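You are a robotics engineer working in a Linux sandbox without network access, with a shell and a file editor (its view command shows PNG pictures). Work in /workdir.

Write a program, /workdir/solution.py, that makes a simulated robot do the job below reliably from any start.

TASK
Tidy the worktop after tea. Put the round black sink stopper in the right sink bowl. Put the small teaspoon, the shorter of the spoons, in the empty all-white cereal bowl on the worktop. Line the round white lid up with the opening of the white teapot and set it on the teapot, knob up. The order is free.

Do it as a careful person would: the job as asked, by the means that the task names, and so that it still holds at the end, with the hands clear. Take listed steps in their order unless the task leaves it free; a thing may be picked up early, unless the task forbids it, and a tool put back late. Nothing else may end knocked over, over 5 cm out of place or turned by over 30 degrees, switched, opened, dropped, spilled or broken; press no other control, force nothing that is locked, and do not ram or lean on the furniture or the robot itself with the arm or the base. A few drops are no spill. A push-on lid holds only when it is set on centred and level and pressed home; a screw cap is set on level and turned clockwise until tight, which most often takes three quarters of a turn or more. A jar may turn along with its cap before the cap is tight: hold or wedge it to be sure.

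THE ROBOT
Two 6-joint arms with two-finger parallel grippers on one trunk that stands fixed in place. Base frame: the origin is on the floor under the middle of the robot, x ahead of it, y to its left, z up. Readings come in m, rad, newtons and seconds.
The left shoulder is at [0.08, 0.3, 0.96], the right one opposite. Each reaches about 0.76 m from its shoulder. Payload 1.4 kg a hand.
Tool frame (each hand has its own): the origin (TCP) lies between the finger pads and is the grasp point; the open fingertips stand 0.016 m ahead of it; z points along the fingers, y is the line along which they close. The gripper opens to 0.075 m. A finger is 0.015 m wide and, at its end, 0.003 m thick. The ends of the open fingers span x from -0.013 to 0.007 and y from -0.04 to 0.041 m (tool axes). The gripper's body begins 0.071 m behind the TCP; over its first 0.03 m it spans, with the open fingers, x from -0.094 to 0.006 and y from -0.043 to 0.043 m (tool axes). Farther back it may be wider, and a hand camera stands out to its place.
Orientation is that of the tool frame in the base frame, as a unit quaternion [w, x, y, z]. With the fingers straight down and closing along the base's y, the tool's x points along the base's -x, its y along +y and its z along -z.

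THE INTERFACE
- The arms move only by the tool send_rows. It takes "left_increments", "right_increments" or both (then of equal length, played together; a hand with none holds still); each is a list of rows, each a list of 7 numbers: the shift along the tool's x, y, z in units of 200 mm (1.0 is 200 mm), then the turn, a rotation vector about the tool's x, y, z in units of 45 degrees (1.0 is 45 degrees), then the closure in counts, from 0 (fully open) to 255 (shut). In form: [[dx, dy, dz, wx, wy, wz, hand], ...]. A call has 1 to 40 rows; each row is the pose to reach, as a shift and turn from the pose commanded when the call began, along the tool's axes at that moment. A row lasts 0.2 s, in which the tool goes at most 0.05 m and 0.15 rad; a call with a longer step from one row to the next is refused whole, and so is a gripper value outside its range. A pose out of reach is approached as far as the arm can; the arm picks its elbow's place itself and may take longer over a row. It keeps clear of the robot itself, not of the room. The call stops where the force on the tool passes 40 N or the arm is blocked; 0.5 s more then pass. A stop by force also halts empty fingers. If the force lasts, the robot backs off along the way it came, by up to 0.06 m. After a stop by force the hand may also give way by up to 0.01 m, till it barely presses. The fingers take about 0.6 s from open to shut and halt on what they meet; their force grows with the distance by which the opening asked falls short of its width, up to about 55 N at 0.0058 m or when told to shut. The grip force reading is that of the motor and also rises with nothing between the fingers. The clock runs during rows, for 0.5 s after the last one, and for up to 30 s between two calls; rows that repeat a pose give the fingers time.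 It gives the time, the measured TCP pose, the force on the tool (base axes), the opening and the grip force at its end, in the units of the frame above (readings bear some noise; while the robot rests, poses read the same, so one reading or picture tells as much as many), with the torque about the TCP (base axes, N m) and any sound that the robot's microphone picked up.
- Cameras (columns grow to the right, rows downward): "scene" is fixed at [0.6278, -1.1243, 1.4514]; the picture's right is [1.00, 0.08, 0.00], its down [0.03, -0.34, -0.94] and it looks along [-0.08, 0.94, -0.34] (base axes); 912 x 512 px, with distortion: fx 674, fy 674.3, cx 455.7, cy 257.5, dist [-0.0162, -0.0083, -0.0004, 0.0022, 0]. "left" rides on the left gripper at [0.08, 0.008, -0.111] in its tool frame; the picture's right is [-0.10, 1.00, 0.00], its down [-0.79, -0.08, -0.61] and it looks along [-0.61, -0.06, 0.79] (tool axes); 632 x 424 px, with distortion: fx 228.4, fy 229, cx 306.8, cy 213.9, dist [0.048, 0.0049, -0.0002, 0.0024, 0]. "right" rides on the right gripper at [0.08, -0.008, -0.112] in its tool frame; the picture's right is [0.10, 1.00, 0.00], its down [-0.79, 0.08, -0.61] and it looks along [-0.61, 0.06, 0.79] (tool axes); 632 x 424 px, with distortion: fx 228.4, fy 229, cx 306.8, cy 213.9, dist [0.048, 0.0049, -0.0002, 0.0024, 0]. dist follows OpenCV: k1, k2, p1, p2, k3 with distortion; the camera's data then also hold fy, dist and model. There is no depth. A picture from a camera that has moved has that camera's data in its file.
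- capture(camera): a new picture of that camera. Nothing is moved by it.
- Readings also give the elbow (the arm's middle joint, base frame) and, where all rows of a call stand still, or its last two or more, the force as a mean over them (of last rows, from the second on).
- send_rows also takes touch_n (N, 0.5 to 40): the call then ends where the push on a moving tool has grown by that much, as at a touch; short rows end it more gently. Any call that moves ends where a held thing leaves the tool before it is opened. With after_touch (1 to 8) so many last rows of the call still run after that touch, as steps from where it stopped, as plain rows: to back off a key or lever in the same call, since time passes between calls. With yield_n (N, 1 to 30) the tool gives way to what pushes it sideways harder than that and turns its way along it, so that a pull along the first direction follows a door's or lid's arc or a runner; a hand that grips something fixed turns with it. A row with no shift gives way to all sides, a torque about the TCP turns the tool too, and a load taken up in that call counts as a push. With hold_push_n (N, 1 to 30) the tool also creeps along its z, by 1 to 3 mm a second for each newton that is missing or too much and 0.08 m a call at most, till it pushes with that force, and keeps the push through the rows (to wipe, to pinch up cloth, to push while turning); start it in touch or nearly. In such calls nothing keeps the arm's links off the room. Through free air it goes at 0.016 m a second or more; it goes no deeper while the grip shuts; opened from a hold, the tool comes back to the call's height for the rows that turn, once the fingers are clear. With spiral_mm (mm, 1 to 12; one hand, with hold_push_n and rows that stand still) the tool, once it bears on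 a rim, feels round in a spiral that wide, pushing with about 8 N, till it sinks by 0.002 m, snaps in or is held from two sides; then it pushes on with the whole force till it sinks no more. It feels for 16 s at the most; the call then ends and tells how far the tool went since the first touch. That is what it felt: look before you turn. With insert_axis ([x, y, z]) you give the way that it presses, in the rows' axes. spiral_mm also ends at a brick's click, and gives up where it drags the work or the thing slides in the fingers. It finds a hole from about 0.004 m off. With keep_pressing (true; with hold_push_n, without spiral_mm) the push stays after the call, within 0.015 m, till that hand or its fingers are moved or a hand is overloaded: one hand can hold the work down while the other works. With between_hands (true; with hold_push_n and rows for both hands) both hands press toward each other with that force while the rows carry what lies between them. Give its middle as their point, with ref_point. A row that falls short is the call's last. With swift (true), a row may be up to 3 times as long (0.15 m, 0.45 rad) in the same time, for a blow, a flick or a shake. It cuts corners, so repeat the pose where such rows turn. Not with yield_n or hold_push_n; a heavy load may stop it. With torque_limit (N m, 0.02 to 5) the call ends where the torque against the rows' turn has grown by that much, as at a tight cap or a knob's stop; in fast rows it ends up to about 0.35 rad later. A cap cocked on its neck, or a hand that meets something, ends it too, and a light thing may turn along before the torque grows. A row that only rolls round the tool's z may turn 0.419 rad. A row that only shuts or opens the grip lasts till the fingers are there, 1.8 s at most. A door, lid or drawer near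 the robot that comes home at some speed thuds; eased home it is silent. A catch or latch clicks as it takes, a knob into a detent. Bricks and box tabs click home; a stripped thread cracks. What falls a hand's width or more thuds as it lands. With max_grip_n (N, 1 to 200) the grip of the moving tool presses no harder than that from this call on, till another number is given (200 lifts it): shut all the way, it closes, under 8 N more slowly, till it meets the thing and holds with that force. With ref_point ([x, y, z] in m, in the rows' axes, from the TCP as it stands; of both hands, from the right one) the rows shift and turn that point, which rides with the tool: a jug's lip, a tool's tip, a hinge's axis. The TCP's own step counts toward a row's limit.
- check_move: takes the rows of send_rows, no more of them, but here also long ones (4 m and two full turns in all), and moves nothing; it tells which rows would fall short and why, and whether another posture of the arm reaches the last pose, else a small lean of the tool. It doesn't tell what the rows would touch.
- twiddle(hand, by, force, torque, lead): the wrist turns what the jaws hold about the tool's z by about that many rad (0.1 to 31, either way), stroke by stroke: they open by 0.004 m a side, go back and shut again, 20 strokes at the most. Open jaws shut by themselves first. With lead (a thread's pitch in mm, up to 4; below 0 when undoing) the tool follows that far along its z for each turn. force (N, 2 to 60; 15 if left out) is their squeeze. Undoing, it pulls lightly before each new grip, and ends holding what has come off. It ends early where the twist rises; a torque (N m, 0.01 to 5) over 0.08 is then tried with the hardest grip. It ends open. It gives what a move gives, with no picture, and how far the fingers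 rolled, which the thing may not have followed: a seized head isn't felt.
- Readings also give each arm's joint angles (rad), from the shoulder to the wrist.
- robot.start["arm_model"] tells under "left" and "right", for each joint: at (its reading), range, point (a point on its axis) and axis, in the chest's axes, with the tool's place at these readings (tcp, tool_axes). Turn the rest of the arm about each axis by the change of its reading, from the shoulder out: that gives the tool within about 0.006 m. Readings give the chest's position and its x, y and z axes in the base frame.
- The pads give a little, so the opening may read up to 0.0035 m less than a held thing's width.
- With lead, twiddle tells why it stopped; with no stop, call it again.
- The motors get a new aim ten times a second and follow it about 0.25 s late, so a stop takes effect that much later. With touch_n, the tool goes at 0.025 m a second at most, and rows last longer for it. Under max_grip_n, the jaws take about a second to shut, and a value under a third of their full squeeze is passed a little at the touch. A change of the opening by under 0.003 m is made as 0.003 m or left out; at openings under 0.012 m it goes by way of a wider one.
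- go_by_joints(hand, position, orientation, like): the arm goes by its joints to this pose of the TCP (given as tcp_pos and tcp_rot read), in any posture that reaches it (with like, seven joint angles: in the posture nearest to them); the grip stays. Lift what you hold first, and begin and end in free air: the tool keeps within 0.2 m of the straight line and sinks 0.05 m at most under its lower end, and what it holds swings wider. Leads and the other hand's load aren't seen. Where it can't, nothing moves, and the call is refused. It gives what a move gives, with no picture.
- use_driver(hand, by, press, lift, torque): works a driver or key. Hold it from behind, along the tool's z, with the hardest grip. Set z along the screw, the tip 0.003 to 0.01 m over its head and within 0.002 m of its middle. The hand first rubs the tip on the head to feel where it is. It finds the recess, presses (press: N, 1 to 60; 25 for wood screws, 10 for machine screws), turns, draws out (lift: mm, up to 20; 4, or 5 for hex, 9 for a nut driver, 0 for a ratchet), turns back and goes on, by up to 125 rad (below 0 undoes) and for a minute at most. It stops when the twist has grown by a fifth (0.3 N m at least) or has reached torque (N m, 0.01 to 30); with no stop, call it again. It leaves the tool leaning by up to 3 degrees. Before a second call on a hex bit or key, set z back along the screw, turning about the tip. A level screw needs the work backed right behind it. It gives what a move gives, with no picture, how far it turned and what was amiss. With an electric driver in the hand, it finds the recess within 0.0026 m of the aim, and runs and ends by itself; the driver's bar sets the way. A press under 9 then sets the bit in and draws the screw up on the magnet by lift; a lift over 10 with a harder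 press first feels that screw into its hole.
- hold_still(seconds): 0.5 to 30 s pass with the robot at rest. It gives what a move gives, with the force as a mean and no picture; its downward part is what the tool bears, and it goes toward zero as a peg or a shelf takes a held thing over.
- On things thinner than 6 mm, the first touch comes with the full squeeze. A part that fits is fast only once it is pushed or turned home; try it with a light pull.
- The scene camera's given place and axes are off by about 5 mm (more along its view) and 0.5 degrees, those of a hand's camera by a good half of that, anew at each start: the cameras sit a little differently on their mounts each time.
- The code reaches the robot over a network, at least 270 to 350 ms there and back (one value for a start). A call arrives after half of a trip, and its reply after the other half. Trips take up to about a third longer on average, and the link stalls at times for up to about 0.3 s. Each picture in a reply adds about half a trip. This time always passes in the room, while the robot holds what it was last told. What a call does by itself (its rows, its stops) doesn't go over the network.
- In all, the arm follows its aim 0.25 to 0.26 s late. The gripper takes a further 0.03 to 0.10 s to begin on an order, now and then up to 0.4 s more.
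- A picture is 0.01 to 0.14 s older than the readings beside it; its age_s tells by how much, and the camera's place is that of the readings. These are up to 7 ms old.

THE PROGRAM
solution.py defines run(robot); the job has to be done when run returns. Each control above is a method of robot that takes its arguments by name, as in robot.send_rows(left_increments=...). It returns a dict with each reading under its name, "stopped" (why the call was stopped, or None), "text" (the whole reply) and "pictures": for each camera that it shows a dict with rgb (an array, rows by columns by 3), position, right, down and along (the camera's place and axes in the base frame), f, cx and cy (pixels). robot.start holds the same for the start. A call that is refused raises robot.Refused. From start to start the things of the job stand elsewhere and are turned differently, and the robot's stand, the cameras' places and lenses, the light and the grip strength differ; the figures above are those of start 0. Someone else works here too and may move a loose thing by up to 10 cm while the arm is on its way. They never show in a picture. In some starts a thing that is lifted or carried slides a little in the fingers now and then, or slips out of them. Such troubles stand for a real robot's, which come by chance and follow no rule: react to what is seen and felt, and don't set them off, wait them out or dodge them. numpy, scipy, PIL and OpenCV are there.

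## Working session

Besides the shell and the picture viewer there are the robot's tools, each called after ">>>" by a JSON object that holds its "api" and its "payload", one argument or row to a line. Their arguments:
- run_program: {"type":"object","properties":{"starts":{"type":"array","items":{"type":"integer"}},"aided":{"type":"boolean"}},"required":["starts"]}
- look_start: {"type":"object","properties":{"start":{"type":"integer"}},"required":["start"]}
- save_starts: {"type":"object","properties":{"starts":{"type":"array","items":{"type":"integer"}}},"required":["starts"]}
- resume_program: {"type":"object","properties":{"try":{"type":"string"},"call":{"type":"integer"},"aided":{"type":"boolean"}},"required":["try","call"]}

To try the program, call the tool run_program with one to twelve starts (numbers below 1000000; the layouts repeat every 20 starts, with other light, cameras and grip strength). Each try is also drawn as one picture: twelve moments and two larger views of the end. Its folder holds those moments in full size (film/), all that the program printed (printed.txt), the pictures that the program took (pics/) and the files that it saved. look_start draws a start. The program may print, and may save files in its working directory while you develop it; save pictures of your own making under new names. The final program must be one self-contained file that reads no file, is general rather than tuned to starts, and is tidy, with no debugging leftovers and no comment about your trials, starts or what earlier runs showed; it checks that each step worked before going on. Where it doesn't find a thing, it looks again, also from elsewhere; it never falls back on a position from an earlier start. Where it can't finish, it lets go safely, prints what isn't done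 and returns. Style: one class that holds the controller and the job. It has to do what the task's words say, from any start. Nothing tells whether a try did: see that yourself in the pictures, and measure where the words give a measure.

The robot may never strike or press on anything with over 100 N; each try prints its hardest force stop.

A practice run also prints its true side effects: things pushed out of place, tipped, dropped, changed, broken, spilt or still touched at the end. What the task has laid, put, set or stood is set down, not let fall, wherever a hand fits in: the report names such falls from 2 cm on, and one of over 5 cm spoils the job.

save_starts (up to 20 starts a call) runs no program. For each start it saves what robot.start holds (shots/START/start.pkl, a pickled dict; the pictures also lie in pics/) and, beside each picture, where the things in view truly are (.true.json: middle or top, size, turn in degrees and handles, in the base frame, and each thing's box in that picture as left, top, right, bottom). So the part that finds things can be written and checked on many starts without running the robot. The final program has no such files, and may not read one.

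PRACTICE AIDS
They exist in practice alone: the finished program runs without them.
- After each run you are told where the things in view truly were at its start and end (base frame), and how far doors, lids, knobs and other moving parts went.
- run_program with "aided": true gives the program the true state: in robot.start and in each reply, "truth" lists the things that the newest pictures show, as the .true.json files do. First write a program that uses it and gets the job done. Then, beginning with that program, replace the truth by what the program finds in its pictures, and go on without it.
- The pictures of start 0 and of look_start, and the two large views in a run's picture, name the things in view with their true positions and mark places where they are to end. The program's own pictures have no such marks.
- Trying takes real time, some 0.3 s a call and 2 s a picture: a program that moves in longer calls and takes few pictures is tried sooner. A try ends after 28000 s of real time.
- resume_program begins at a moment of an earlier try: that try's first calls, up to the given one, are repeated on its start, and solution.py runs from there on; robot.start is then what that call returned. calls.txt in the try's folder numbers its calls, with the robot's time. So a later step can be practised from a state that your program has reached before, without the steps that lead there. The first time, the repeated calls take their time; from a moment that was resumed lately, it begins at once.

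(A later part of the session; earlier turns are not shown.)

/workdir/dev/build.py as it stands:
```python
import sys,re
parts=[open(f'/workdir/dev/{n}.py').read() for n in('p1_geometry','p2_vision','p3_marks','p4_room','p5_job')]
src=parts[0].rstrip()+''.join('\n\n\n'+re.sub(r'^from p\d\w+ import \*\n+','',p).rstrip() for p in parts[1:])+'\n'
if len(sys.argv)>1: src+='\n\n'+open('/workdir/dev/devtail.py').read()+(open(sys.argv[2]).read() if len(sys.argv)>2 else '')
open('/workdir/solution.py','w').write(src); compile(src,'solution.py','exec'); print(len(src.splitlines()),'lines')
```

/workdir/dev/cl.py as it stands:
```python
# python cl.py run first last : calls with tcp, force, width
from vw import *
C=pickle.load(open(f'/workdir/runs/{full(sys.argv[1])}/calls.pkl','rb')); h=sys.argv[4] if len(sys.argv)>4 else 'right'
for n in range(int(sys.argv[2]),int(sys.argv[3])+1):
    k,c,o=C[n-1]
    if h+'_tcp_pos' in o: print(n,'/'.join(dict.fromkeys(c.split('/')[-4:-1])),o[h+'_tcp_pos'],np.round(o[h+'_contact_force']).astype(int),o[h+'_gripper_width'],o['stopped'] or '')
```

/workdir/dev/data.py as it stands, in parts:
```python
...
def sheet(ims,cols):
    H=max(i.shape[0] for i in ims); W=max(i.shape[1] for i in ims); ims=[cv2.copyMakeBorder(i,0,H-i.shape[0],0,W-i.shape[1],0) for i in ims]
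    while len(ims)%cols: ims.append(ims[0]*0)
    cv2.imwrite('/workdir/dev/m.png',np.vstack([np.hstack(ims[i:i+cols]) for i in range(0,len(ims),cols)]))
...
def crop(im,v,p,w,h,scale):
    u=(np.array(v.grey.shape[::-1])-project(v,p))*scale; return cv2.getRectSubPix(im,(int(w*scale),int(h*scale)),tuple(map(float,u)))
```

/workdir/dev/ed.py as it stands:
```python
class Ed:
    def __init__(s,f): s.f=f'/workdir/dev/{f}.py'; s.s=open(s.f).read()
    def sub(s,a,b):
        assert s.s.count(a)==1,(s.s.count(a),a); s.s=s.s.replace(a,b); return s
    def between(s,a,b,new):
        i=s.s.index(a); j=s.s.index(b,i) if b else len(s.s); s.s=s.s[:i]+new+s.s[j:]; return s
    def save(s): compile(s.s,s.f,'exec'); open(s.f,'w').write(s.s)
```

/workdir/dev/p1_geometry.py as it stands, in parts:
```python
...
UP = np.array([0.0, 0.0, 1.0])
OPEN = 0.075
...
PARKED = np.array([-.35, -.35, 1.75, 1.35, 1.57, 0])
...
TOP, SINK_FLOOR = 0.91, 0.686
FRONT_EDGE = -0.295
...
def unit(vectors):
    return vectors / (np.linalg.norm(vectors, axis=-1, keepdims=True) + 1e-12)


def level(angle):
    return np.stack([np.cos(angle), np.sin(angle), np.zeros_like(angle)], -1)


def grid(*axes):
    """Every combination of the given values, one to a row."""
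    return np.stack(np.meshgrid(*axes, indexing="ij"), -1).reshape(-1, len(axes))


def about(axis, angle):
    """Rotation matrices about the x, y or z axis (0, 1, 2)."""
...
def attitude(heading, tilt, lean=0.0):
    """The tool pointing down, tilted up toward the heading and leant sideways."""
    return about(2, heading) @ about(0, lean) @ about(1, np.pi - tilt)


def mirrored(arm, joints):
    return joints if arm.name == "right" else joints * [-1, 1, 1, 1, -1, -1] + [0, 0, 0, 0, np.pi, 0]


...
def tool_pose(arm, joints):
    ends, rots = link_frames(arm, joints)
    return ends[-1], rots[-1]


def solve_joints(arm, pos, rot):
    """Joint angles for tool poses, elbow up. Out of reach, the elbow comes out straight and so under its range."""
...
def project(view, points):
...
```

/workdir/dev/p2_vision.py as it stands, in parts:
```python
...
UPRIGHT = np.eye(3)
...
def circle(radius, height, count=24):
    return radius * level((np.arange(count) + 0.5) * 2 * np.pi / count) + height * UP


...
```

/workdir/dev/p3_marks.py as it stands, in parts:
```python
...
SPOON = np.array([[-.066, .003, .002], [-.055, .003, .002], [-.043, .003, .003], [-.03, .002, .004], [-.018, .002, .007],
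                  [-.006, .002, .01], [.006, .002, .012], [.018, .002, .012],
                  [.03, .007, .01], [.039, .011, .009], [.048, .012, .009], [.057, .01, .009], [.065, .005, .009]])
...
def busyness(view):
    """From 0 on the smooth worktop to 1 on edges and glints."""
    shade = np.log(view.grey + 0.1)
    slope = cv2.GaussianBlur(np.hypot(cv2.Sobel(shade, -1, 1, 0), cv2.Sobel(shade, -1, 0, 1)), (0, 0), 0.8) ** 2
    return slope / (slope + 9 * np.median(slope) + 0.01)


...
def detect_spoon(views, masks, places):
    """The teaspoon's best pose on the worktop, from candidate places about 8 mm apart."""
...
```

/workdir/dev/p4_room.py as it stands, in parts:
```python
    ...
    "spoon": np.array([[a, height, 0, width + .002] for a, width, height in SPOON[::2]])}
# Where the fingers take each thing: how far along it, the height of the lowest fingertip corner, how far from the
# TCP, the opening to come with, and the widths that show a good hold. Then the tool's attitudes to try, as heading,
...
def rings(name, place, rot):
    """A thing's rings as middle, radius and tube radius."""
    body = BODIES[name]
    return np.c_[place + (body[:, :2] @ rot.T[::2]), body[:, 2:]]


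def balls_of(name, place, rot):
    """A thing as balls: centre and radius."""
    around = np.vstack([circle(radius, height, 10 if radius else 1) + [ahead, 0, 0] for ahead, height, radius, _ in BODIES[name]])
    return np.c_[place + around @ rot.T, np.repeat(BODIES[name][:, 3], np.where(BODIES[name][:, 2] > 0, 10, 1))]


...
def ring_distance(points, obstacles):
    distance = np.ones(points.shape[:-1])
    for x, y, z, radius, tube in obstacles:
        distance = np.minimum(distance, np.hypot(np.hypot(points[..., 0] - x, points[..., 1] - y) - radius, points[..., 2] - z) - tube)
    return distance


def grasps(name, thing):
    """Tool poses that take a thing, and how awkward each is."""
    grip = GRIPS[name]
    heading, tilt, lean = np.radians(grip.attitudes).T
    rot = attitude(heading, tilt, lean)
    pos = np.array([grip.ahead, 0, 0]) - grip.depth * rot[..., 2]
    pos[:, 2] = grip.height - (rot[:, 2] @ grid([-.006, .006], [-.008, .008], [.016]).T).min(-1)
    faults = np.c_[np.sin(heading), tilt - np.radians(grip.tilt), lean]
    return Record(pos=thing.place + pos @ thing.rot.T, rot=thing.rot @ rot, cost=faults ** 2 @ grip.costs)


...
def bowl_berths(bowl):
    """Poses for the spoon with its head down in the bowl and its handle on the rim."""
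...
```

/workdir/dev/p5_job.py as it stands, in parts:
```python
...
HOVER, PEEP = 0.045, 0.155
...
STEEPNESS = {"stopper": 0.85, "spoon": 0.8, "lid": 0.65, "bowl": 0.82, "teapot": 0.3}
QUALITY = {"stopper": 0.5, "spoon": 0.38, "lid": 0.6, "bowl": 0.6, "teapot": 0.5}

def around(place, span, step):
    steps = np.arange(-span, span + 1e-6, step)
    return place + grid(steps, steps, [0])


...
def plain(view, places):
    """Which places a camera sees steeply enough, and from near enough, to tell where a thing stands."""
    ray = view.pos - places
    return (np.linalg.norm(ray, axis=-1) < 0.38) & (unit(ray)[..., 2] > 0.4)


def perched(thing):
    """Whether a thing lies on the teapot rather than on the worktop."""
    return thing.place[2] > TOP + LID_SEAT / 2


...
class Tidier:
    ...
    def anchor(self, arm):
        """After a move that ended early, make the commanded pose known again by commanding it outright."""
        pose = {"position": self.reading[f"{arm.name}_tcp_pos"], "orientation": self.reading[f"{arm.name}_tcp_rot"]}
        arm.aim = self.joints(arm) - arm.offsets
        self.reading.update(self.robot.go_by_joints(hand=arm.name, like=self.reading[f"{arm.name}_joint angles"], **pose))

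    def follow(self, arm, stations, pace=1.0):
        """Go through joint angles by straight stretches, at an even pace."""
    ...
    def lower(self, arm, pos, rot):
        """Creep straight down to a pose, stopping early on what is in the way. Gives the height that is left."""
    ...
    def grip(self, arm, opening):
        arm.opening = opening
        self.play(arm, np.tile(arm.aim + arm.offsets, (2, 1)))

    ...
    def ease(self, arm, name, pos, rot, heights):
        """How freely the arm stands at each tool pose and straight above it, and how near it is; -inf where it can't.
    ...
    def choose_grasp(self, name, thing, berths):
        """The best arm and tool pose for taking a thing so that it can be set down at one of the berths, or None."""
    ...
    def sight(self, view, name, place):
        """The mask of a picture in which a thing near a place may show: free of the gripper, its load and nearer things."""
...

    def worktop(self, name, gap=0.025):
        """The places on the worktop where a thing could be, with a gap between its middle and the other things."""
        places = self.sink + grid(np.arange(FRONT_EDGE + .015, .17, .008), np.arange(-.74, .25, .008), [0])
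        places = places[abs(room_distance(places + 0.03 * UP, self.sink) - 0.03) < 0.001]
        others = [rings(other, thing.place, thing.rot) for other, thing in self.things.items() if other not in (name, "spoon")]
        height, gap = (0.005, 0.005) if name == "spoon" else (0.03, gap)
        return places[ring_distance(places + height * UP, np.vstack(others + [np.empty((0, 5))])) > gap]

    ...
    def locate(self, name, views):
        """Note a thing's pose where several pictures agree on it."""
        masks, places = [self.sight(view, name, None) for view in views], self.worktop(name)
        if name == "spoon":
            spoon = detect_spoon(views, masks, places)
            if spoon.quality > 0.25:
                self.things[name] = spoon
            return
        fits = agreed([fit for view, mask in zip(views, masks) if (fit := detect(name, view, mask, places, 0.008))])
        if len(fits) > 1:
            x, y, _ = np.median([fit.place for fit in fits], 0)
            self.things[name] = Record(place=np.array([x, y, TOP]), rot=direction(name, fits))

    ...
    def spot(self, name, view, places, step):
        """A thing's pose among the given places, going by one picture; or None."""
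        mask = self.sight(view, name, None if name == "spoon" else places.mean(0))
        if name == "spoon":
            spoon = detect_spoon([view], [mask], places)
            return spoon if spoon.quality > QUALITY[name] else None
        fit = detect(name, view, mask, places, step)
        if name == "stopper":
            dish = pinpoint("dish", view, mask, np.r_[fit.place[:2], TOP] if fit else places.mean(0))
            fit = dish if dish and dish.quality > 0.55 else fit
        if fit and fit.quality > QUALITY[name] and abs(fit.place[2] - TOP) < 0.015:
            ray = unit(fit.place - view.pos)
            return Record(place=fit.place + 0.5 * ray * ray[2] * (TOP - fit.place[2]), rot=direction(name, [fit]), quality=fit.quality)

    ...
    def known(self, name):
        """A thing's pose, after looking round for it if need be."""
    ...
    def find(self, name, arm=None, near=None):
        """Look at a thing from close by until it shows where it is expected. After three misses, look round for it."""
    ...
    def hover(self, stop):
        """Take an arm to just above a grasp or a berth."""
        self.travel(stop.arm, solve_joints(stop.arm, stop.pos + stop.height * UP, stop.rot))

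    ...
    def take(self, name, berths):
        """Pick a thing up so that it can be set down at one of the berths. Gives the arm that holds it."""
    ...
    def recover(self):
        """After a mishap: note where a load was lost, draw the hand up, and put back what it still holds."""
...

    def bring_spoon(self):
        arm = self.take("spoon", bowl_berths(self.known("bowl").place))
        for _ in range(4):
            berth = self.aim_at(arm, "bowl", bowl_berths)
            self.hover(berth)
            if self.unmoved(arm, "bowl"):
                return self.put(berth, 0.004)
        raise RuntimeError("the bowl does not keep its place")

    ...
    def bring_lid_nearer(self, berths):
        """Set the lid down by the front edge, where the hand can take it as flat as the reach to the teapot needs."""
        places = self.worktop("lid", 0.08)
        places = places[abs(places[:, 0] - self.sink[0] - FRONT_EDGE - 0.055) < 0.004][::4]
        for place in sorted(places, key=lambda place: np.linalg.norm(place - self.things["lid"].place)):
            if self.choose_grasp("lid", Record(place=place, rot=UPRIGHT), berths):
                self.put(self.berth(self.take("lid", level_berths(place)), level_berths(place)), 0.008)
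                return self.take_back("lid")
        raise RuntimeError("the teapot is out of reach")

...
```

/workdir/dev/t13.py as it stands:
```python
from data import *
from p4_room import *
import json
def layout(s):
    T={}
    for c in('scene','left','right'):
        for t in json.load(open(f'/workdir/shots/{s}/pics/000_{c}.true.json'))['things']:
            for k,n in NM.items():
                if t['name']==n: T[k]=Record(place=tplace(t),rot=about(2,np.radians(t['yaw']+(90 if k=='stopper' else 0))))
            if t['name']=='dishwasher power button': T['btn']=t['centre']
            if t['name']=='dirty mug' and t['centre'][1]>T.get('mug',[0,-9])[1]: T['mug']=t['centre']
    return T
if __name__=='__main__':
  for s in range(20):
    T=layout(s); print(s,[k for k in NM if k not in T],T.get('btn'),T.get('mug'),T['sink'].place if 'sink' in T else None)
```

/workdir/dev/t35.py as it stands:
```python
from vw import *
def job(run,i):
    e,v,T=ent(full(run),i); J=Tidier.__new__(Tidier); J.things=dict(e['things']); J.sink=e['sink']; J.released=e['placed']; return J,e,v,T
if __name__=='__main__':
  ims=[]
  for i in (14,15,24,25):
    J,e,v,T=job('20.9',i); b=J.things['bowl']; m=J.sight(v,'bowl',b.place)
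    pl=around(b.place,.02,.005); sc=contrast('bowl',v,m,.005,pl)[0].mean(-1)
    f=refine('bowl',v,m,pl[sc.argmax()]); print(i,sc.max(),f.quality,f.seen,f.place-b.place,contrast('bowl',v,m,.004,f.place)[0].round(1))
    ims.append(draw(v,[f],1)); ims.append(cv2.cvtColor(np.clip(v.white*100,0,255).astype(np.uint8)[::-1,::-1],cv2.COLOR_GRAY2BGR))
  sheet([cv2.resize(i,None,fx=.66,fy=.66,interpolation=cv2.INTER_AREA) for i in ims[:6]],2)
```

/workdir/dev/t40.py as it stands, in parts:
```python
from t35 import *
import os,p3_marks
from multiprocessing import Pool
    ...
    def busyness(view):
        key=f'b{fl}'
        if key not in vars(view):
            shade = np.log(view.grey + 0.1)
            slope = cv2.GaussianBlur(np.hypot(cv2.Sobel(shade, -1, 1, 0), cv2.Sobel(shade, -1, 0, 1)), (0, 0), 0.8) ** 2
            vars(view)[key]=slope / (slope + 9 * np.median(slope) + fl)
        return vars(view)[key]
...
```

```bash
cd /workdir/dev; cat > t39.py <<'E'
from t35 import *
ims=[]
for a in sys.argv[1:]:
    r,i=a.split(':'); J,e,v,T=job(r,int(i)); t=np.r_[T['spoon']['centre'][:2],TOP]; m=J.sight(v,'spoon',None)
    f=detect_spoon([v],[m],around(t,.02,.005)); print(a,f.quality,(v.pos-t).round(2))
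    b=busyness(v); sc=1
    for im in (e['pic']['rgb'][...,::-1].copy(),(np.dstack([b,b,b*.7+.3*(1-m)])*255).astype(np.uint8)):
        pts=np.vstack([SPOON*[1,0,1],SPOON+[0,.012,0],(SPOON+[0,.012,0])*[1,-1,1]])@f.rot.T+f.place
        for p in project(v,pts): cv2.circle(im,tuple(int(x) for x in (p+.5)*sc*16),14,(0,200,0),-1,cv2.LINE_AA,4)
        ims.append(crop(im[::-1,::-1].copy(),v,f.place,300,300,sc))
sheet(ims,4)
E
python t39.py 17.5:12 17.7:12 20.11:12 20.3:12
```

```text
17.5:12 0.24368166946237785 [-0.14  0.01  0.03]
17.7:12 0.5460056334969143 [-0.1  -0.08  0.13]
20.11:12 0.5438077655891171 [-0.12 -0.03  0.17]
20.3:12 0.5326717349151932 [-0.04 -0.11  0.12]
```

View /workdir/dev/m.png

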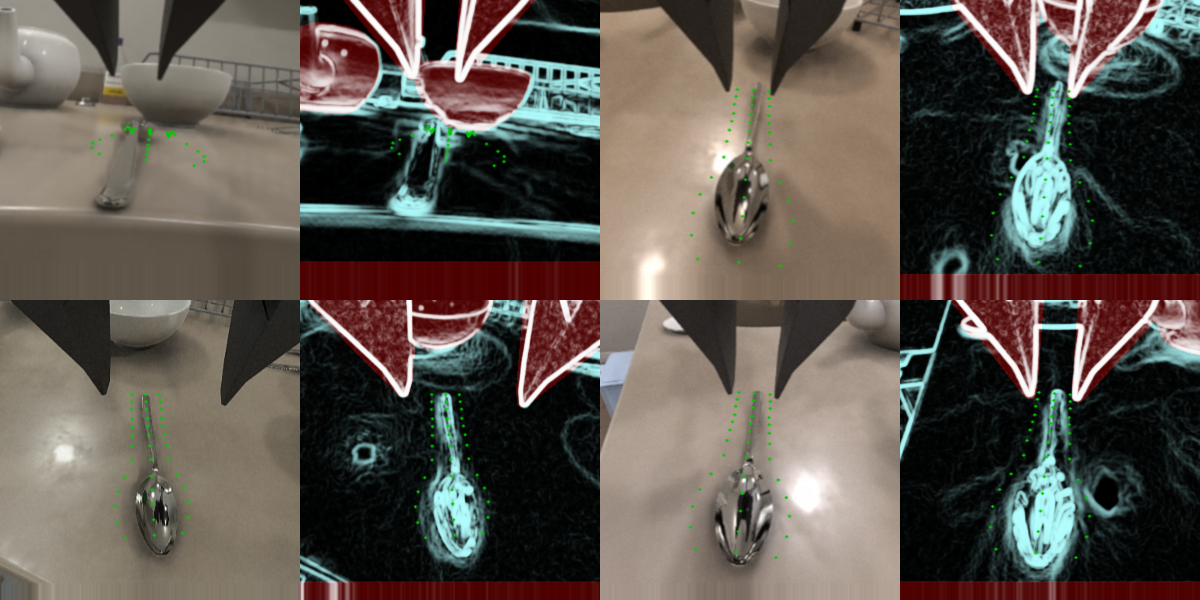

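```bash
cd /workdir/dev; cat t14.py; python - <<'E'
from ed import *
Ed('p3_marks').sub('9 * np.median(slope) + 0.01)','9 * np.median(slope) + 0.04)').save()
Ed('p5_job').sub('"spoon": 0.38, "lid"','"spoon": 0.3, "lid"').sub('if spoon.quality > 0.25:','if spoon.quality > 0.16:').sub('return spoon if spoon.quality > QUALITY[name] else None','return spoon if spoon.quality > QUALITY[name] and plain(view, spoon.place) else None').save()
e=Ed('p4_room')
e.between('# Where the fingers take each thing','LID_SEAT','''# How the fingers take each thing: the height of the lowest fingertip corner, how far ahead of the TCP the hold lies,
# the opening to come with, and the widths that show a good hold. Then the ways to try, as the tool's heading, tilt and
# lean in degrees and the millimetres along the thing; the best tilt; and what it costs to depart from each of the four.
GRIPS = {
    "stopper": Record(height=.003, depth=.016, opening=.024, widths=(.0007, .006), tilt=10, costs=(4, .5, 4, 0),
                      ways=grid([-15, 0, 15, 165, 180, 195], np.arange(-15, 36, 10), [-12, 0, 12], [0])),
    "spoon": Record(height=-.001, depth=.008, opening=.026, widths=(.0007, .008), tilt=15, costs=(3, .5, 40, 3000),
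                    ways=grid([-24, -12, 0, 12, 24, 156, 168, 180, 192, 204], np.arange(-25, 66, 10),
                              [-35, -20, -10, -5, 0, 5, 10, 20, 35], [-3, -22, -40])),
    "lid": Record(height=.026, depth=.006, opening=.05, widths=(.014, .022), tilt=82, costs=(0, 12, 0, 0),
                  ways=grid(np.arange(0, 360, 10), [10, 25, 40, 55, 66, 74, 78, 82, 86, 90, 94], [0], [0]))}
''')
e.sub('''    heading, tilt, lean = np.radians(grip.attitudes).T
''','''    (heading, tilt, lean), ahead = np.radians(grip.ways.T[:3]), grip.ways[:, 3] / 1000
''').sub('np.array([grip.ahead, 0, 0])','np.outer(ahead, [1, 0, 0])').sub('tilt - np.radians(grip.tilt), lean]','tilt - np.radians(grip.tilt), lean, ahead]').save()
E
cat > t41.py <<'E'
from t35 import *
import time
def mkjob(r,i):
    J,e,v,T=job(r,i); J.random=np.random.default_rng(0); J.released={}; J.reading=e['state']
    J.arms=[Record(name=n,base=np.array([.06,y,.96]),offsets=np.zeros(6),mount=np.zeros(6),opening=OPEN,load=None,parked=False) for n,y in(('right',-.3),('left',.3))]
    J.joints=lambda a:mirrored(a,PARKED)
    return J
if __name__=='__main__':
    rng=np.random.default_rng(0)
    for r,i in(('20.6',15),('20.9',11)):
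        J=mkjob(r,i); b=J.things['bowl'].place; B=bowl_berths(b); n=0
        while n<22:
            a=rng.uniform(2.0,4.3); d=rng.uniform(.06,.12); yaw=rng.uniform(0,6.28); sp=Record(place=b+d*level(a),rot=about(2,yaw))
            if n==0 and r=='20.6': sp=Record(place=np.array([.621,-.253,TOP]),rot=about(2,np.radians(-112)))
            bl=balls_of('spoon',sp.place,sp.rot)
            if (ring_distance(bl[:,:3],rings('bowl',b,UPRIGHT))-bl[:,3]).min()<-.003: continue
            n+=1; J.things['spoon']=sp; t=time.time(); g=J.choose_grasp('spoon',sp,B); w=grasps('spoon',sp)
            print(r,f'd{np.linalg.norm(sp.place-b):.3f} rel{np.degrees(np.arccos(sp.rot[:,0]@unit(b-sp.place))):.0f}',g and (GRIPS['spoon'].ways[np.linalg.norm(w.pos-g.pos,axis=1).__add__(abs(w.rot-g.rot).sum((1,2))).argmin()],round(float(g.merit),1)),f'{time.time()-t:.1f}s')
E
python t41.py
```

```text
from t13 import *
from p5_job import *
class Fake:
    def __init__(s):
        s.start={}
        for n,y in(('right',-.3),('left',.3)):
            a=Record(name=n,base=np.array([.06,y,.96])); p,r=tool_pose(a,mirrored(a,PARKED)); x,y,z,w=Rotation.from_matrix(r).as_quat()
            s.start.update({n+'_tcp_pos':p,n+'_tcp_rot':[w,x,y,z],n+'_gripper_width':.075})
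def world(s):
    T=layout(s); J=Tidier(Fake()); J.sink=np.array([T['mug'][0]+.145,T['mug'][1]+.795,TOP]); J.things={k:T[k] for k in('stopper','spoon','lid','bowl','teapot')}; return J
def att(r):
    z=r[:,2]; y=r[:,1]; lean=np.degrees(np.arcsin(y[2])); head=np.degrees(np.arctan2(-y[0],y[1])); f=level(np.radians(head)); return f'h{head:.0f} t{np.degrees(np.arctan2(z@f,-z[2])):.0f} l{lean:.0f}'
def plan(J,verbose=True):
    out=[]
    for n,b in(('stopper',lambda:sink_berths(J.sink)),('spoon',lambda:bowl_berths(J.things['bowl'].place)),('lid',lambda:teapot_berths(J.things['teapot'].place))):
        t0=time.time(); g=J.choose_grasp(n,J.things[n],b()); th=J.things.pop(n)
        if g:
            p=J.choose_berth(g.arm,held(n,th,g.pos,g.rot),b()); out.append(f'{n[:3]} {g.arm.name[0]} {g.merit:.1f} [{att(g.rot)} > {att(p.rot)}] {time.time()-t0:.0f}s')
        else: out.append(f'{n[:3]} NONE {time.time()-t0:.0f}s')
    return out
if __name__=='__main__':
    for s in range(20): print(s,' | '.join(plan(world(s))),flush=True)
20.6 d0.076 rel111 None 0.1s
20.6 d0.109 rel32 None 0.2s
20.6 d0.104 rel179 (array([180,  45,   0,  -3]), 2.2) 0.2s
20.6 d0.109 rel57 None 0.3s
20.6 d0.062 rel145 None 0.0s
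20.6 d0.112 rel123 (array([168,  45,  -5,  -3]), 1.9) 0.2s
20.6 d0.085 rel36 None 0.3s
20.6 d0.100 rel78 (array([156,  45, -10,  -3]), -0.3) 0.1s
20.6 d0.101 rel170 (array([180,  45, -20,  -3]), -3.2) 0.1s
20.6 d0.092 rel82 (array([204,  45,  20, -40]), -9.0) 0.1s
20.6 d0.113 rel23 (array([ 24,  65, -10, -22]), -2.1) 0.3s
20.6 d0.094 rel134 (array([204,  45,  35,  -3]), -13.3) 0.1s
20.6 d0.080 rel128 None 0.1s
20.6 d0.110 rel22 (array([156,  35, -20, -22]), -5.5) 0.1s
20.6 d0.113 rel55 (array([-24,  65,  10, -40]), -5.2) 0.4s
20.6 d0.078 rel129 None 0.1s
20.6 d0.117 rel170 (array([192,  45,   0,  -3]), 2.5) 0.1s
20.6 d0.098 rel25 None 0.2s
20.6 d0.117 rel173 (array([180,  45,   0,  -3]), 2.7) 0.3s
20.6 d0.088 rel147 None 0.0s
20.6 d0.092 rel77 (array([156,  45, -20, -40]), -8.9) 0.2s
20.6 d0.104 rel93 (array([168,  45,  -5,  -3]), 0.8) 0.2s
20.9 d0.118 rel52 (array([12, 45,  0, -3]), 2.1) 0.3s
20.9 d0.119 rel64 (array([-12,  35,   5,  -3]), 2.1) 0.3s
20.9 d0.118 rel6 (array([ 0, 35,  0, -3]), 2.4) 0.3s
20.9 d0.089 rel41 (array([156,  -5,   5,  -3]), 0.6) 0.2s
20.9 d0.115 rel55 (array([168,   5,   5,  -3]), 2.1) 0.2s
20.9 d0.104 rel79 (array([156,  45,  -5,  -3]), 0.8) 0.2s
20.9 d0.103 rel67 (array([ 0, 45, -5, -3]), 0.5) 0.3s
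20.9 d0.091 rel60 (array([ 12,  45,   5, -22]), -0.9) 0.2s
20.9 d0.110 rel81 (array([ 0, 35, -5, -3]), 1.6) 0.2s
20.9 d0.076 rel78 (array([156, -15,   5, -40]), -5.8) 0.2s
20.9 d0.095 rel133 (array([156,  45, -35,  -3]), -13.0) 0.2s
20.9 d0.094 rel62 (array([156,  -5,  10,  -3]), -0.3) 0.2s
20.9 d0.109 rel124 (array([168,  45,  -5,  -3]), 1.7) 0.3s
20.9 d0.082 rel138 None 0.1s
20.9 d0.111 rel39 (array([192,   5,   5,  -3]), 2.0) 0.4s
20.9 d0.115 rel27 (array([ 0, 45,  0, -3]), 2.2) 0.3s
20.9 d0.085 rel104 None 0.2s
20.9 d0.082 rel92 None 0.2s
20.9 d0.076 rel128 None 0.2s
20.9 d0.068 rel108 None 0.1s
20.9 d0.083 rel148 None 0.1s
20.9 d0.119 rel80 (array([156,  35,  -5,  -3]), 2.5) 0.4s
```

```bash
cd /workdir/runs; grep -H -E "TRUTH|left the tool" 01[5-9]*/trace.txt 020*/trace.txt | grep -v -E "> \[[^]]*, (0.694|1.039|1.04|0.95[0-9])\]" | grep -v FAIL | cut -c1-150 | sed 's/\/trace.txt: *//'
```

```text
015_start6[67] TRUTH sink stopper [0.479, 0.288, 0.962] -> [0.48, 0.288, 0.918] 62.0 0
015_start6[106] TRUTH teaspoon [0.549, -0.263, 1.125] -> [0.729, -0.228, 0.963] -151.0 93
016_start13[114] TRUTH cereal bowl [0.658, -0.172, 0.944] -> [0.661, -0.18, 0.944] -168.0 0
016_start6[52] TRUTH sink stopper [0.479, 0.287, 0.918] -> [0.483, 0.29, 0.918] 58.0 0
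017_start4[124] STOP tidy/bring_lid/take/rise/follow/play stopped in row 9 (right hand): the held thing left the tool; the commanded pos
017_start4[130] TRUTH teapot lid [0.451, 0.028, 0.93] -> [0.509, -0.023, 0.93] -85.0 0
017_start4[159] TRUTH teapot lid [0.509, -0.023, 0.93] -> [0.439, -0.015, 0.93] -85.0 0
017_start7[101] TRUTH teaspoon [0.688, -0.171, 1.04] -> [0.691, -0.173, 0.96] -151.0 37
018_start11[63] TRUTH teapot lid [0.699, -0.066, 1.072] -> [0.699, -0.065, 1.041] -73.0 16
018_start8[42] STOP tidy/tidy/bring_lid/take/rise/follow/play stopped in row 11 (right hand): the held thing left the tool; the commande
018_start8[81] TRUTH teapot lid [0.696, -0.017, 1.057] -> [0.704, -0.011, 1.041] 26.0 12
019_start11[96] TRUTH teapot lid [0.7, -0.064, 1.04] -> [0.432, -0.07, 0.93] -75.0 0
019_start13[93] TRUTH teapot lid [0.697, -0.011, 1.04] -> [0.428, -0.018, 0.93] 83.0 0
019_start8[92] TRUTH teapot lid [0.702, -0.011, 1.04] -> [0.432, -0.015, 0.93] 28.0 0
020_start11[68] TRUTH teaspoon [0.468, -0.281, 0.917] -> [0.472, -0.355, 0.917] -155.0 13
020_start6[66] TRUTH teaspoon [0.472, -0.263, 0.917] -> [0.569, -0.257, 0.917] -91.0 13
020_start6[84] STOP tidy/bring_spoon/take/rise/follow/play stopped in row 12 (right hand): the held thing left the tool; the commanded p
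020_start6[91] TRUTH teaspoon [0.569, -0.257, 0.917] -> [0.614, -0.243, 0.917] -112.0 18
020_start6[339] STOP tidy/bring_lid/line_up/peep/travel/follow/play stopped in row 5 (right hand): the held thing left the tool; the com
020_start6[345] TRUTH teapot lid [0.526, 0.014, 0.93] -> [0.516, 0.032, 0.93] 171.0 0
020_start6[387] TRUTH teapot lid [0.741, -0.028, 1.053] -> [0.517, 0.034, 0.93] 166.0 0
020_start9[66] TRUTH teaspoon [0.393, -0.267, 0.917] -> [0.427, -0.308, 0.917] -171.0 13
```

```bash
cd /workdir/dev; cp p4_old.txt p4_room.py; python - <<'E'
from ed import *
e=Ed('p5_job')
e.sub('''    def worktop(self, name, gap=0.025):
        """The places on the worktop where a thing could be, with a gap between its middle and the other things."""
        places = self.sink + grid(np.arange(FRONT_EDGE + .015, .17, .008), np.arange(-.74, .25, .008), [0])
''','''    def worktop(self, name, gap=0.0, margin=0.015):
        """The places where a thing could be, so far clear of the others and of the front edge. Only the spoon fits under them."""
        places = self.sink + grid(np.arange(FRONT_EDGE + margin, .17, .008), np.arange(-.74, .25, .008), [0])
''').sub('''        height, gap = (0.005, 0.005) if name == "spoon" else (0.03, gap)
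        return places[ring_distance(places + height * UP, np.vstack(others + [np.empty((0, 5))])) > gap]''',
'''        distance = ring_distance(places + 0.03 * UP, np.vstack(others + [np.empty((0, 5))]))
        return places[distance > gap + (-0.01 if name == "spoon" else 0.025)]''')
e.sub('''        places = self.worktop("lid", 0.08)
        places = places[abs(places[:, 0] - self.sink[0] - FRONT_EDGE - 0.055) < 0.004][::4]
''','''        places = self.worktop("lid", 0.055, 0.055)
        places = places[places[:, 0] == places[0, 0]][::4]
''')
e.sub('''    def bring_spoon(self):
        arm = self.take("spoon", bowl_berths(self.known("bowl").place))
''','''    def draw_out_spoon(self):
        """Drag the spoon into the open, with shut fingertips pressed on one of its ends."""
        spoon, places = self.things["spoon"], self.worktop("spoon", 0.11, 0.05)
        heading, tilt, ahead = grid(np.arange(0, 6.2, np.pi / 12), [0.1, 0.35, 0.6, 0.85], [0.048, -0.045]).T
        rot, ends = attitude(heading, tilt), spoon.place + np.outer(ahead, spoon.rot[:, 0])
        shifts = places[np.linalg.norm(places - ends[:, None], axis=-1).argmin(1)] - ends
        pos = ends + 0.003 * UP - 0.016 * rot[..., 2]
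        merits = np.array([np.min([self.ease(arm, "spoon", pos + share * shifts, rot, [0, HOVER]) for share in (0, 0.5, 1)], 0)
                           for arm in self.arms]) + 10 * ahead - tilt
        side, best = np.unravel_index(merits.argmax(), merits.shape)
        if merits[side, best] == -np.inf:
            raise RuntimeError("the spoon is out of reach")
        arm, pos, rot = self.arms[side], pos[best], rot[best]
        self.grip(arm, 0)
        self.hover(Record(arm=arm, pos=pos, rot=rot, height=HOVER))
        self.lower(arm, pos - 0.012 * UP, rot)
        pos, rot = tool_pose(arm, arm.aim + arm.offsets)
        self.follow(arm, solve_joints(arm, pos + np.outer([0.25, 0.5, 0.75, 1], shifts[best]), rot), 0.2)
        self.recover()
        spoon.place = spoon.place + 0.7 * shifts[best]

    def bring_spoon(self):
        berths = bowl_berths(self.known("bowl").place)
        for _ in range(3):
            if not self.choose_grasp("spoon", self.known("spoon"), berths):
                self.find("spoon")
                if not self.choose_grasp("spoon", self.things["spoon"], berths):
                    self.draw_out_spoon()
                    self.find("spoon")
        arm = self.take("spoon", berths)
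''')
e.save()
E
cat > patch_spoon.py <<'E'
class Dev(Dev):
    def tidy(s,name,*a): return super().tidy(name,*a) if name=='spoon' else True
    def survey(s):
        for a in s.arms: s.anchor(a)
        super().survey()
E
python build.py dev patch_spoon.py; sed -n 80,92p ../runs/020_start6/calls.txt | cut -c1-160; sed -n 150,153p ../runs/020_start6/calls.txt | cut -c1-160
```

```text
1404 lines
80 186.1 s send_rows
81 187.9 s send_rows
82 189.8 s send_rows
83 191.3 s send_rows
84 195.1 s send_rows
85 196.2 s go_by_joints
86 197.6 s send_rows
87 200.7 s send_rows
88 202.4 s send_rows
89 205.0 s send_rows
90 206.7 s send_rows
91 207.0 s capture
92 209.7 s send_rows
150 352.5 s send_rows
151 356.0 s send_rows
152 360.2 s send_rows
153 360.6 s capture
```

>>> {"api": "resume_program", "payload": {
  "try": "020_start6",
  "call": 151,
  "aided": true
}}

```text
start 6: the program ran to its end; ended at 897 s after 237 calls; force stops 0; side effects: none; picture: runs/021_start6/film.png
truly, at the start (base frame, m): sink stopper middle [0.479, 0.287, 0.918], turned 57.0 degrees; teaspoon middle [0.472, -0.263, 0.917], turned -74.0 degrees; cereal bowl middle [0.689, -0.246, 0.944], turned 85.0 degrees; teapot lid middle [0.526, 0.014, 0.93], turned 163.0 degrees; teapot middle [0.739, -0.027, 0.969], turned -12.0 degrees; dishwasher program dial middle [0.44, -0.271, 0.777], turned to 0.0 degrees (shut 0.0, open 240.0); dishwasher power button middle [0.449, -0.213, 0.771], slid to -0.0 (shut 0.0, open 0.002); dishwasher start button middle [0.449, -0.549, 0.771], slid to -0.0 (shut 0.0, open 0.002); dirty mug middle [0.58, -0.568, 0.957], turned -90.0 degrees; right sink cupboard door middle [0.461, 0.169, 0.495], turned to 0.0 degrees (shut 0.0, open 100.0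)
truly, at the end (base frame, m): sink stopper middle [0.649, 0.198, 0.694], turned 35.0 degrees; right sink bowl top [0.725, 0.227, 0.686], turned -90.0 degrees; teaspoon middle [0.715, -0.239, 0.957], turned -164.0 degrees; cereal bowl middle [0.689, -0.246, 0.944], turned 85.0 degrees; teapot lid middle [0.526, 0.014, 0.93], turned 163.0 degrees; teapot middle [0.739, -0.027, 0.969], turned -12.0 degrees; dishwasher program dial middle [0.44, -0.271, 0.777], turned to 0.0 degrees (shut 0.0, open 240.0); dishwasher power button middle [0.449, -0.213, 0.771], slid to -0.0 (shut 0.0, open 0.002); dirty mug middle [0.58, -0.568, 0.957], turned -90.0 degrees; dishwasher start button middle [0.449, -0.549, 0.771], slid to -0.0 (shut 0.0, open 0.002)
truly, parts that move: dishwasher program dial turns from 0 (shut) to 240 (open) degrees: 0 at the start, 0 to 0 on the way, 0 at the end; dishwasher power button slides from 0 (shut) to 2 (open) mm: -0 at the start, -0 to -0 on the way, -0 at the end; dishwasher start button slides from 0 (shut) to 2 (open) mm: -0 at the start, -0 to -0 on the way, -0 at the end; right sink cupboard door turns from 0 (shut) to 100 (open) degrees: 0 at the start, 0 to 0 on the way, 0 at the end; tap lever turns from 0 (shut) to 30 (open) degrees: 0 at the start, 0 to 0 on the way, 0 at the end; tap heat knob turns from 0 (shut) to 60 (open) degrees: 0 at the start, 0 to 0 on the way, 0 at the end; soap pump slides from 0 (shut) to 14 (open) mm: -0 at the start, -0 to -0 on the way, -0 at the end; soap pump collar turns from 0 (shut) to 70 (open) degrees: 0 at the start, 0 to 0 on the way, 0 at the end
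Trouble: stopped in row 10 (right hand): the held thing left the tool; the commanded pose is now the measured one.
Trouble: the spoon does not show in the bowl.
Trouble: the spoon is out of reach.
Done.
```

```bash
cd /workdir/runs; cut -c1-190 021_start6/trace.txt
```

```text
[80] locate spoon e[7,-10,0] yaw-0
[80] survey 24 [0.734 0.224] teapot e[8,-5,1] yaw6 | bowl e[7,-5,0] | lid e[9,-2,0] | stopper e[51,-244,225] yaw76 | spoon e[7,-10,0] yaw-0
[82] look #24 r spoon e[8,-9,0] yaw-3 q0.43 d0.23
[83] grip 0.0
[95] lower 10 [0.9,1.0,17.9] push [-10  -2 -21] F [-1  0  4]
[100] look #25 r spoon e[8,-10,0] yaw4 q0.33 d0.23
[102] look #26 r spoon e[10,-6,0] yaw2 q0.48 d0.21
[104] look #27 r spoon e[10,-7,0] yaw2 q0.48 d0.21
[105] grip 0.0
[119] lower 11 [2.8,-0.7,17.4] push [-18   3 -23] F [3 0 4]
   [125] TRUTH teaspoon [0.615, -0.243, 0.917] -> [0.583, -0.238, 0.917] -81.0 13
[125] look #28 r spoon e[7,-14,0] yaw-4 q0.42 d0.23
[128] look #29 r spoon e[10,-3,0] yaw0 q0.51 d0.21
[131] look #30 r spoon e[5,-11,0] yaw1 q0.57 d0.21
[135] look #31 r spoon e[-1,-15,0] yaw1 q0.55 d0.16
[148] lower 13 [-0.3,-0.2,1.0] push [ 1  1 -5] F [-8  2 -1]
[149] grip 0.0024
   [150] STOP tidy/tidy/bring_spoon/take/rise/follow/play stopped in row 10 (right hand): the held thing left the tool; the commanded pose is now the measured one []
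[151] FAIL Trouble: stopped in row 10 (right hand): the held thing left the tool; the commanded pose is now the measured one.
   [157] TRUTH teaspoon [0.583, -0.238, 0.917] -> [0.598, -0.221, 0.917] -89.0 13
[157] look #32 r bowl e[5,-9,-2] q0.95 d0.27
      filled False s0.87
      filled False s0.87
      filled False s0.95
      filled False s0.89
[163] FAIL Trouble: the spoon does not show in the bowl.
[166] look #36 r spoon e[3,-11,0] yaw2 q0.51 d0.22
[168] look #37 r spoon e[3,-8,0] yaw2 q0.56 d0.22
[168] FAIL Trouble: the spoon is out of reach.
[170] look #38 r spoon e[2,-12,0] yaw3 q0.53 d0.21
[171] grip 0.0
[183] lower 9 [2.4,-0.0,19.8] push [ -7   0 -19] F [-3  0  3]
   [189] TRUTH teaspoon [0.598, -0.221, 0.917] -> [0.586, -0.219, 0.917] -74.0 13
[189] look #39 r spoon e[17,-15,0] yaw-171 q0.37 d0.23
[192] look #40 r spoon e[7,-9,0] yaw3 q0.49 d0.22
[195] look #41 r spoon e[9,-11,0] yaw-0 q0.50 d0.22
[199] look #42 r spoon e[6,-13,0] yaw-0 q0.52 d0.17
[211] lower 12 [0.1,0.5,4.5] push [ -1  -1 -15] F [-2 -2  5]
[212] grip 0.0044
[217] look #43 r bowl e[6,-12,-1] q0.87 d0.26
[219] look #44 r bowl e[6,-12,-1] q0.91 d0.16
[230] lower 10 [0.7,-0.1,14.4] push [-4  0 -7] F [3 0 1]
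   [235] TRUTH teaspoon [0.718, -0.238, 1.019] -> [0.715, -0.239, 0.957] -164.0 34
[235] look #45 r bowl e[6,-11,-1] q0.85 d0.25
      filled True s0.85
[237] end 896.8 cpu 58 pics 46
```

View /workdir/runs/021_start6/film.png

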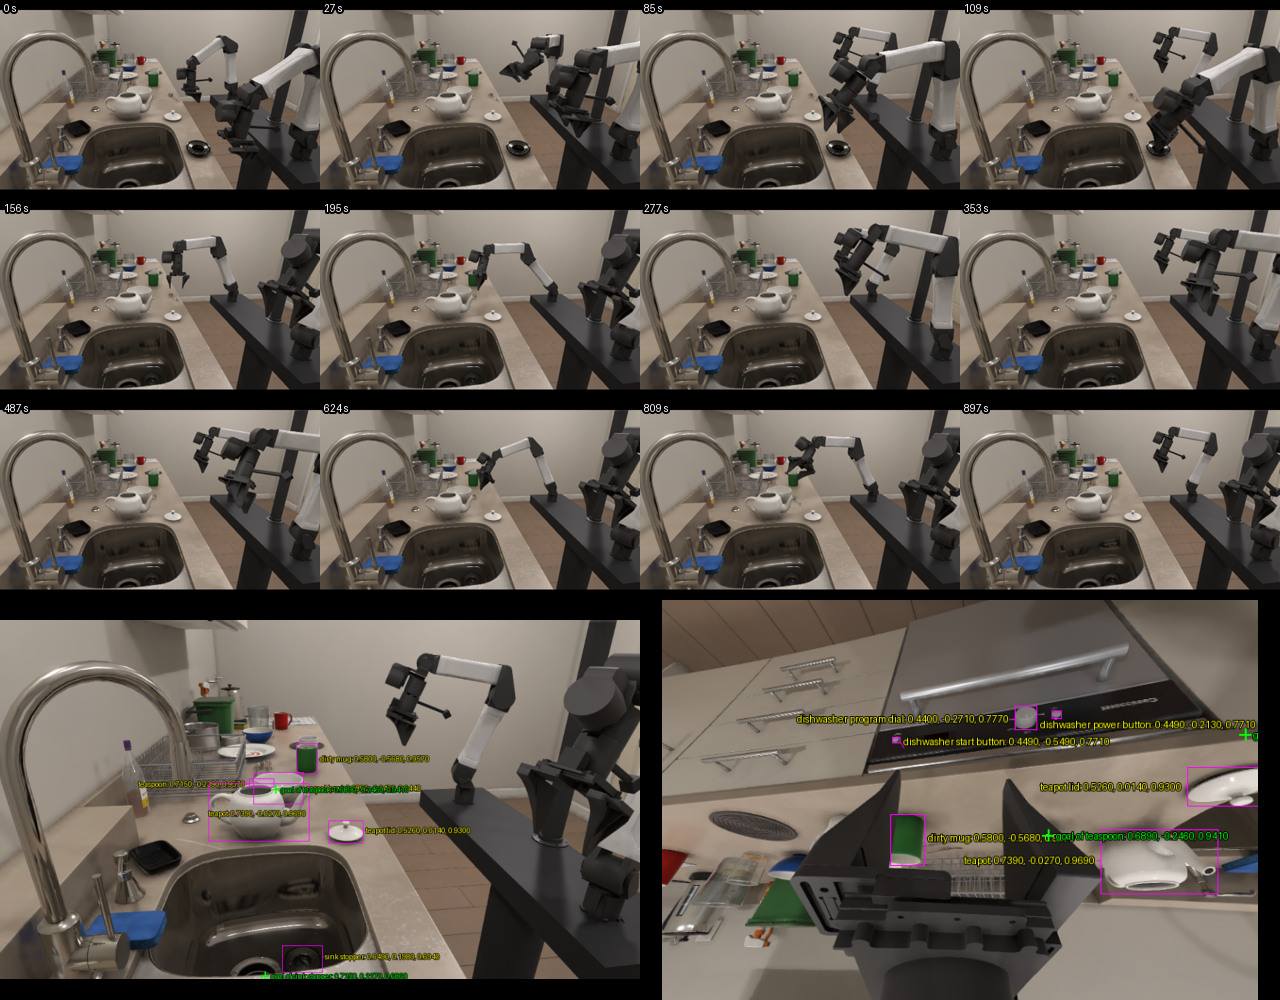

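```bash
cd /workdir/dev; python cl.py 21.6 84 98; python cl.py 21.6 116 122; python cl.py 21.6 181 186; grep -h -B1 "grip 0.00[0-9]" ../runs/017_start*/trace.txt ../runs/020_start*/trace.txt | grep grip | cut -d' ' -f3 | tr '\n' ' '; python vw.py 3 0.67 21.6:24 21.6:25 21.6:27 21.6:28 21.6:38 21.6:39
```

```text
84 hover/travel/follow [0.5276, -0.2282, 0.9665] [-4  1 -2] 0.0 
85 hover/travel/follow [0.5893, -0.2911, 0.9751] [-1 -1  0] 0.0 
86 lower/nudge [0.5892, -0.2915, 0.9666] [0 0 2] 0.0 
87 lower/nudge [0.5901, -0.292, 0.96] [0 0 2] 0.0 
88 lower/nudge [0.5889, -0.2921, 0.9502] [2 0 2] 0.0 
89 lower/nudge [0.5891, -0.2918, 0.9449] [ 1 -1  2] 0.0 
90 lower/nudge [0.5894, -0.2921, 0.9401] [1 0 1] 0.0 
91 lower/nudge [0.5893, -0.2914, 0.9363] [1 0 2] 0.0 
92 lower/nudge [0.5906, -0.2916, 0.9351] [-2  1  2] 0.0 
93 lower/nudge [0.591, -0.2914, 0.9347] [-3  1  1] 0.0 
94 lower/nudge [0.591, -0.2909, 0.9343] [-2  1  2] 0.0 
95 lower/nudge [0.5896, -0.2906, 0.9338] [-1  0  4] 0.0 
96 bring_spoon/draw_out_spoon/follow [0.5434, -0.3221, 0.929] [5 0 2] 0.0 
97 recover/rise/follow [0.5435, -0.3207, 0.9652] [ 0  1 -1] 0.0 
98 recover/grip [0.5434, -0.3211, 0.9671] [2 0 0] 0.0752 
116 lower/nudge [0.6004, -0.2907, 0.9351] [1 0 2] 0.0 
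117 lower/nudge [0.6003, -0.2899, 0.9347] [ 4 -1  3] 0.0 
118 lower/nudge [0.5983, -0.2897, 0.9345] [-2  0  1] 0.0 
119 lower/nudge [0.5985, -0.2899, 0.9342] [3 0 4] 0.0 
120 bring_spoon/draw_out_spoon/follow [0.5378, -0.3184, 0.9309] [6 0 2] 0.0 
121 recover/rise/follow [0.5383, -0.3174, 0.9669] [ 0  0 -2] 0.0 
122 recover/grip [0.5383, -0.3178, 0.9671] [ 1  1 -1] 0.0752 
181 lower/nudge [0.5862, -0.272, 0.9372] [0 0 3] 0.0 
182 lower/nudge [0.5873, -0.2719, 0.9371] [-4  0  2] 0.0 
183 lower/nudge [0.5875, -0.2721, 0.9368] [-3  0  3] 0.0 
184 bring_spoon/draw_out_spoon/follow [0.5569, -0.2793, 0.9333] [7 0 2] 0.0 
185 bring_spoon/draw_out_spoon/follow [0.5237, -0.29, 0.9329] [5 1 2] 0.0 
186 recover/rise/follow [0.5234, -0.2891, 0.9688] [ 0  0 -3] 0.0 
0.002 0.002 0.002 0.0051 0.0019 0.0051 0.0019 0.0046 0.0018 0.0018 0.0019 0.0046 0.0022 0.0051 0.0022 0.0051 0.002 0.005 0.002 0.0024 0.002 0.0022 0.0019 0.005 
```

View /workdir/dev/m.png

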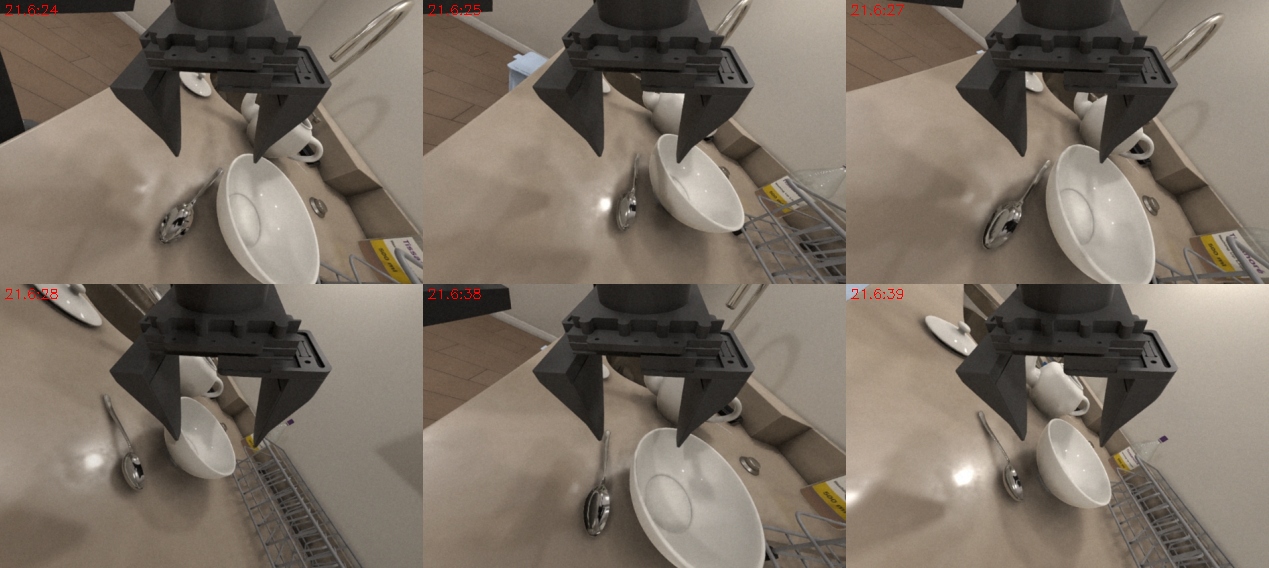

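```bash
cd /workdir/dev; python - <<'E'
from ed import *
e=Ed('p5_job')
e.between('    def draw_out_spoon','    def bring_spoon','''    def draw_out_spoon(self):
        """Pinch the spoon by an end that sticks out, and drag it into the open."""
        spoon, places, options = self.things["spoon"], self.worktop("spoon", 0.1, 0.07), []
        shift = places[np.linalg.norm(places - spoon.place, axis=1).argmin()] - spoon.place
        for ahead, cost in ((0.05, 0), (-0.045, 1)):
            ways = grasps("spoon", Record(place=spoon.place + ahead * spoon.rot[:, 0], rot=spoon.rot))
            for arm in self.arms:
                merit = np.min([self.ease(arm, "spoon", ways.pos + share * shift, ways.rot, [0, HOVER]) for share in (0, 0.5, 1)], 0)
                options += [Record(arm=arm, pos=pos, rot=rot, merit=own, height=HOVER)
                            for pos, rot, own in zip(ways.pos, ways.rot, merit - ways.cost / 3 - cost) if own > -np.inf]
        if not options:
            raise RuntimeError("the spoon is out of reach")
        pinch = max(options, key=lambda option: option.merit)
        self.grip(pinch.arm, 0.044)
        self.hover(pinch)
        self.lower(pinch.arm, pinch.pos, pinch.rot)
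        self.grip(pinch.arm, 0)
        self.follow(pinch.arm, solve_joints(pinch.arm, pinch.pos + np.outer([.1, .4, .7, 1], shift) + 0.004 * UP, pinch.rot), 0.2)
        self.grip(pinch.arm, 0.044)
        self.recover()
        spoon.place = spoon.place + shift

''').save()
Ed('p4_room').sub('depth=.008, opening=.026','depth=.008, opening=.03').save()
E
cat > t42.py <<'E'
from t41 import *
class Stop(Exception): pass
rng=np.random.default_rng(0)
for r,i in(('20.6',15),('20.9',11),('20.0',11)):
    J=mkjob(r,i); b=J.things['bowl'].place; B=bowl_berths(b); n=0; out=[]
    for f in('grip','hover','lower','follow','recover'): setattr(J,f,lambda *a:None)
    while n<30:
        a=rng.uniform(2.0,4.3); d=rng.uniform(.06,.12); yaw=rng.uniform(0,6.28); sp=Record(place=b+d*level(a),rot=about(2,yaw))
        if n==0 and r=='20.6': sp=Record(place=np.array([.621,-.253,TOP]),rot=about(2,np.radians(-112)))
        bl=balls_of('spoon',sp.place,sp.rot)
        if (ring_distance(bl[:,:3],rings('bowl',b,UPRIGHT))-bl[:,3]).min()<-.003: continue
        n+=1; J.things['spoon']=sp; tag=f'd{np.linalg.norm(sp.place-b)*1e3:.0f}/{np.degrees(np.arccos(sp.rot[:,0]@unit(b-sp.place))):.0f}'
        if J.choose_grasp('spoon',sp,B): out.append('ok'); continue
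        try: J.draw_out_spoon(); out.append('drag' if J.choose_grasp('spoon',sp,B) else 'DRAG-NONE:'+tag)
        except RuntimeError: out.append('NONE:'+tag)
    print(r,' '.join(out))
E
python t42.py
```

```text
20.6 drag DRAG-NONE:d109/32 ok DRAG-NONE:d109/57 drag ok drag ok ok drag drag drag drag drag drag drag ok DRAG-NONE:d98/25 ok DRAG-NONE:d88/147 drag ok DRAG-NONE:d118/52 DRAG-NONE:d119/64 DRAG-NONE:d118/6 drag ok ok DRAG-NONE:d103/67 DRAG-NONE:d91/60
20.9 ok drag drag ok ok drag ok ok drag NONE:d82/92 drag NONE:d68/108 drag ok drag ok ok ok ok NONE:d60/92 ok ok ok ok drag NONE:d65/112 drag ok drag drag
20.0 drag NONE:d95/124 DRAG-NONE:d89/45 ok ok DRAG-NONE:d115/3 NONE:d83/73 ok DRAG-NONE:d113/41 ok drag drag DRAG-NONE:d84/51 DRAG-NONE:d111/17 DRAG-NONE:d109/34 DRAG-NONE:d85/53 drag DRAG-NONE:d89/104 drag drag drag DRAG-NONE:d95/54 DRAG-NONE:d101/121 DRAG-NONE:d95/38 drag NONE:d104/149 ok DRAG-NONE:d114/33 drag drag
```

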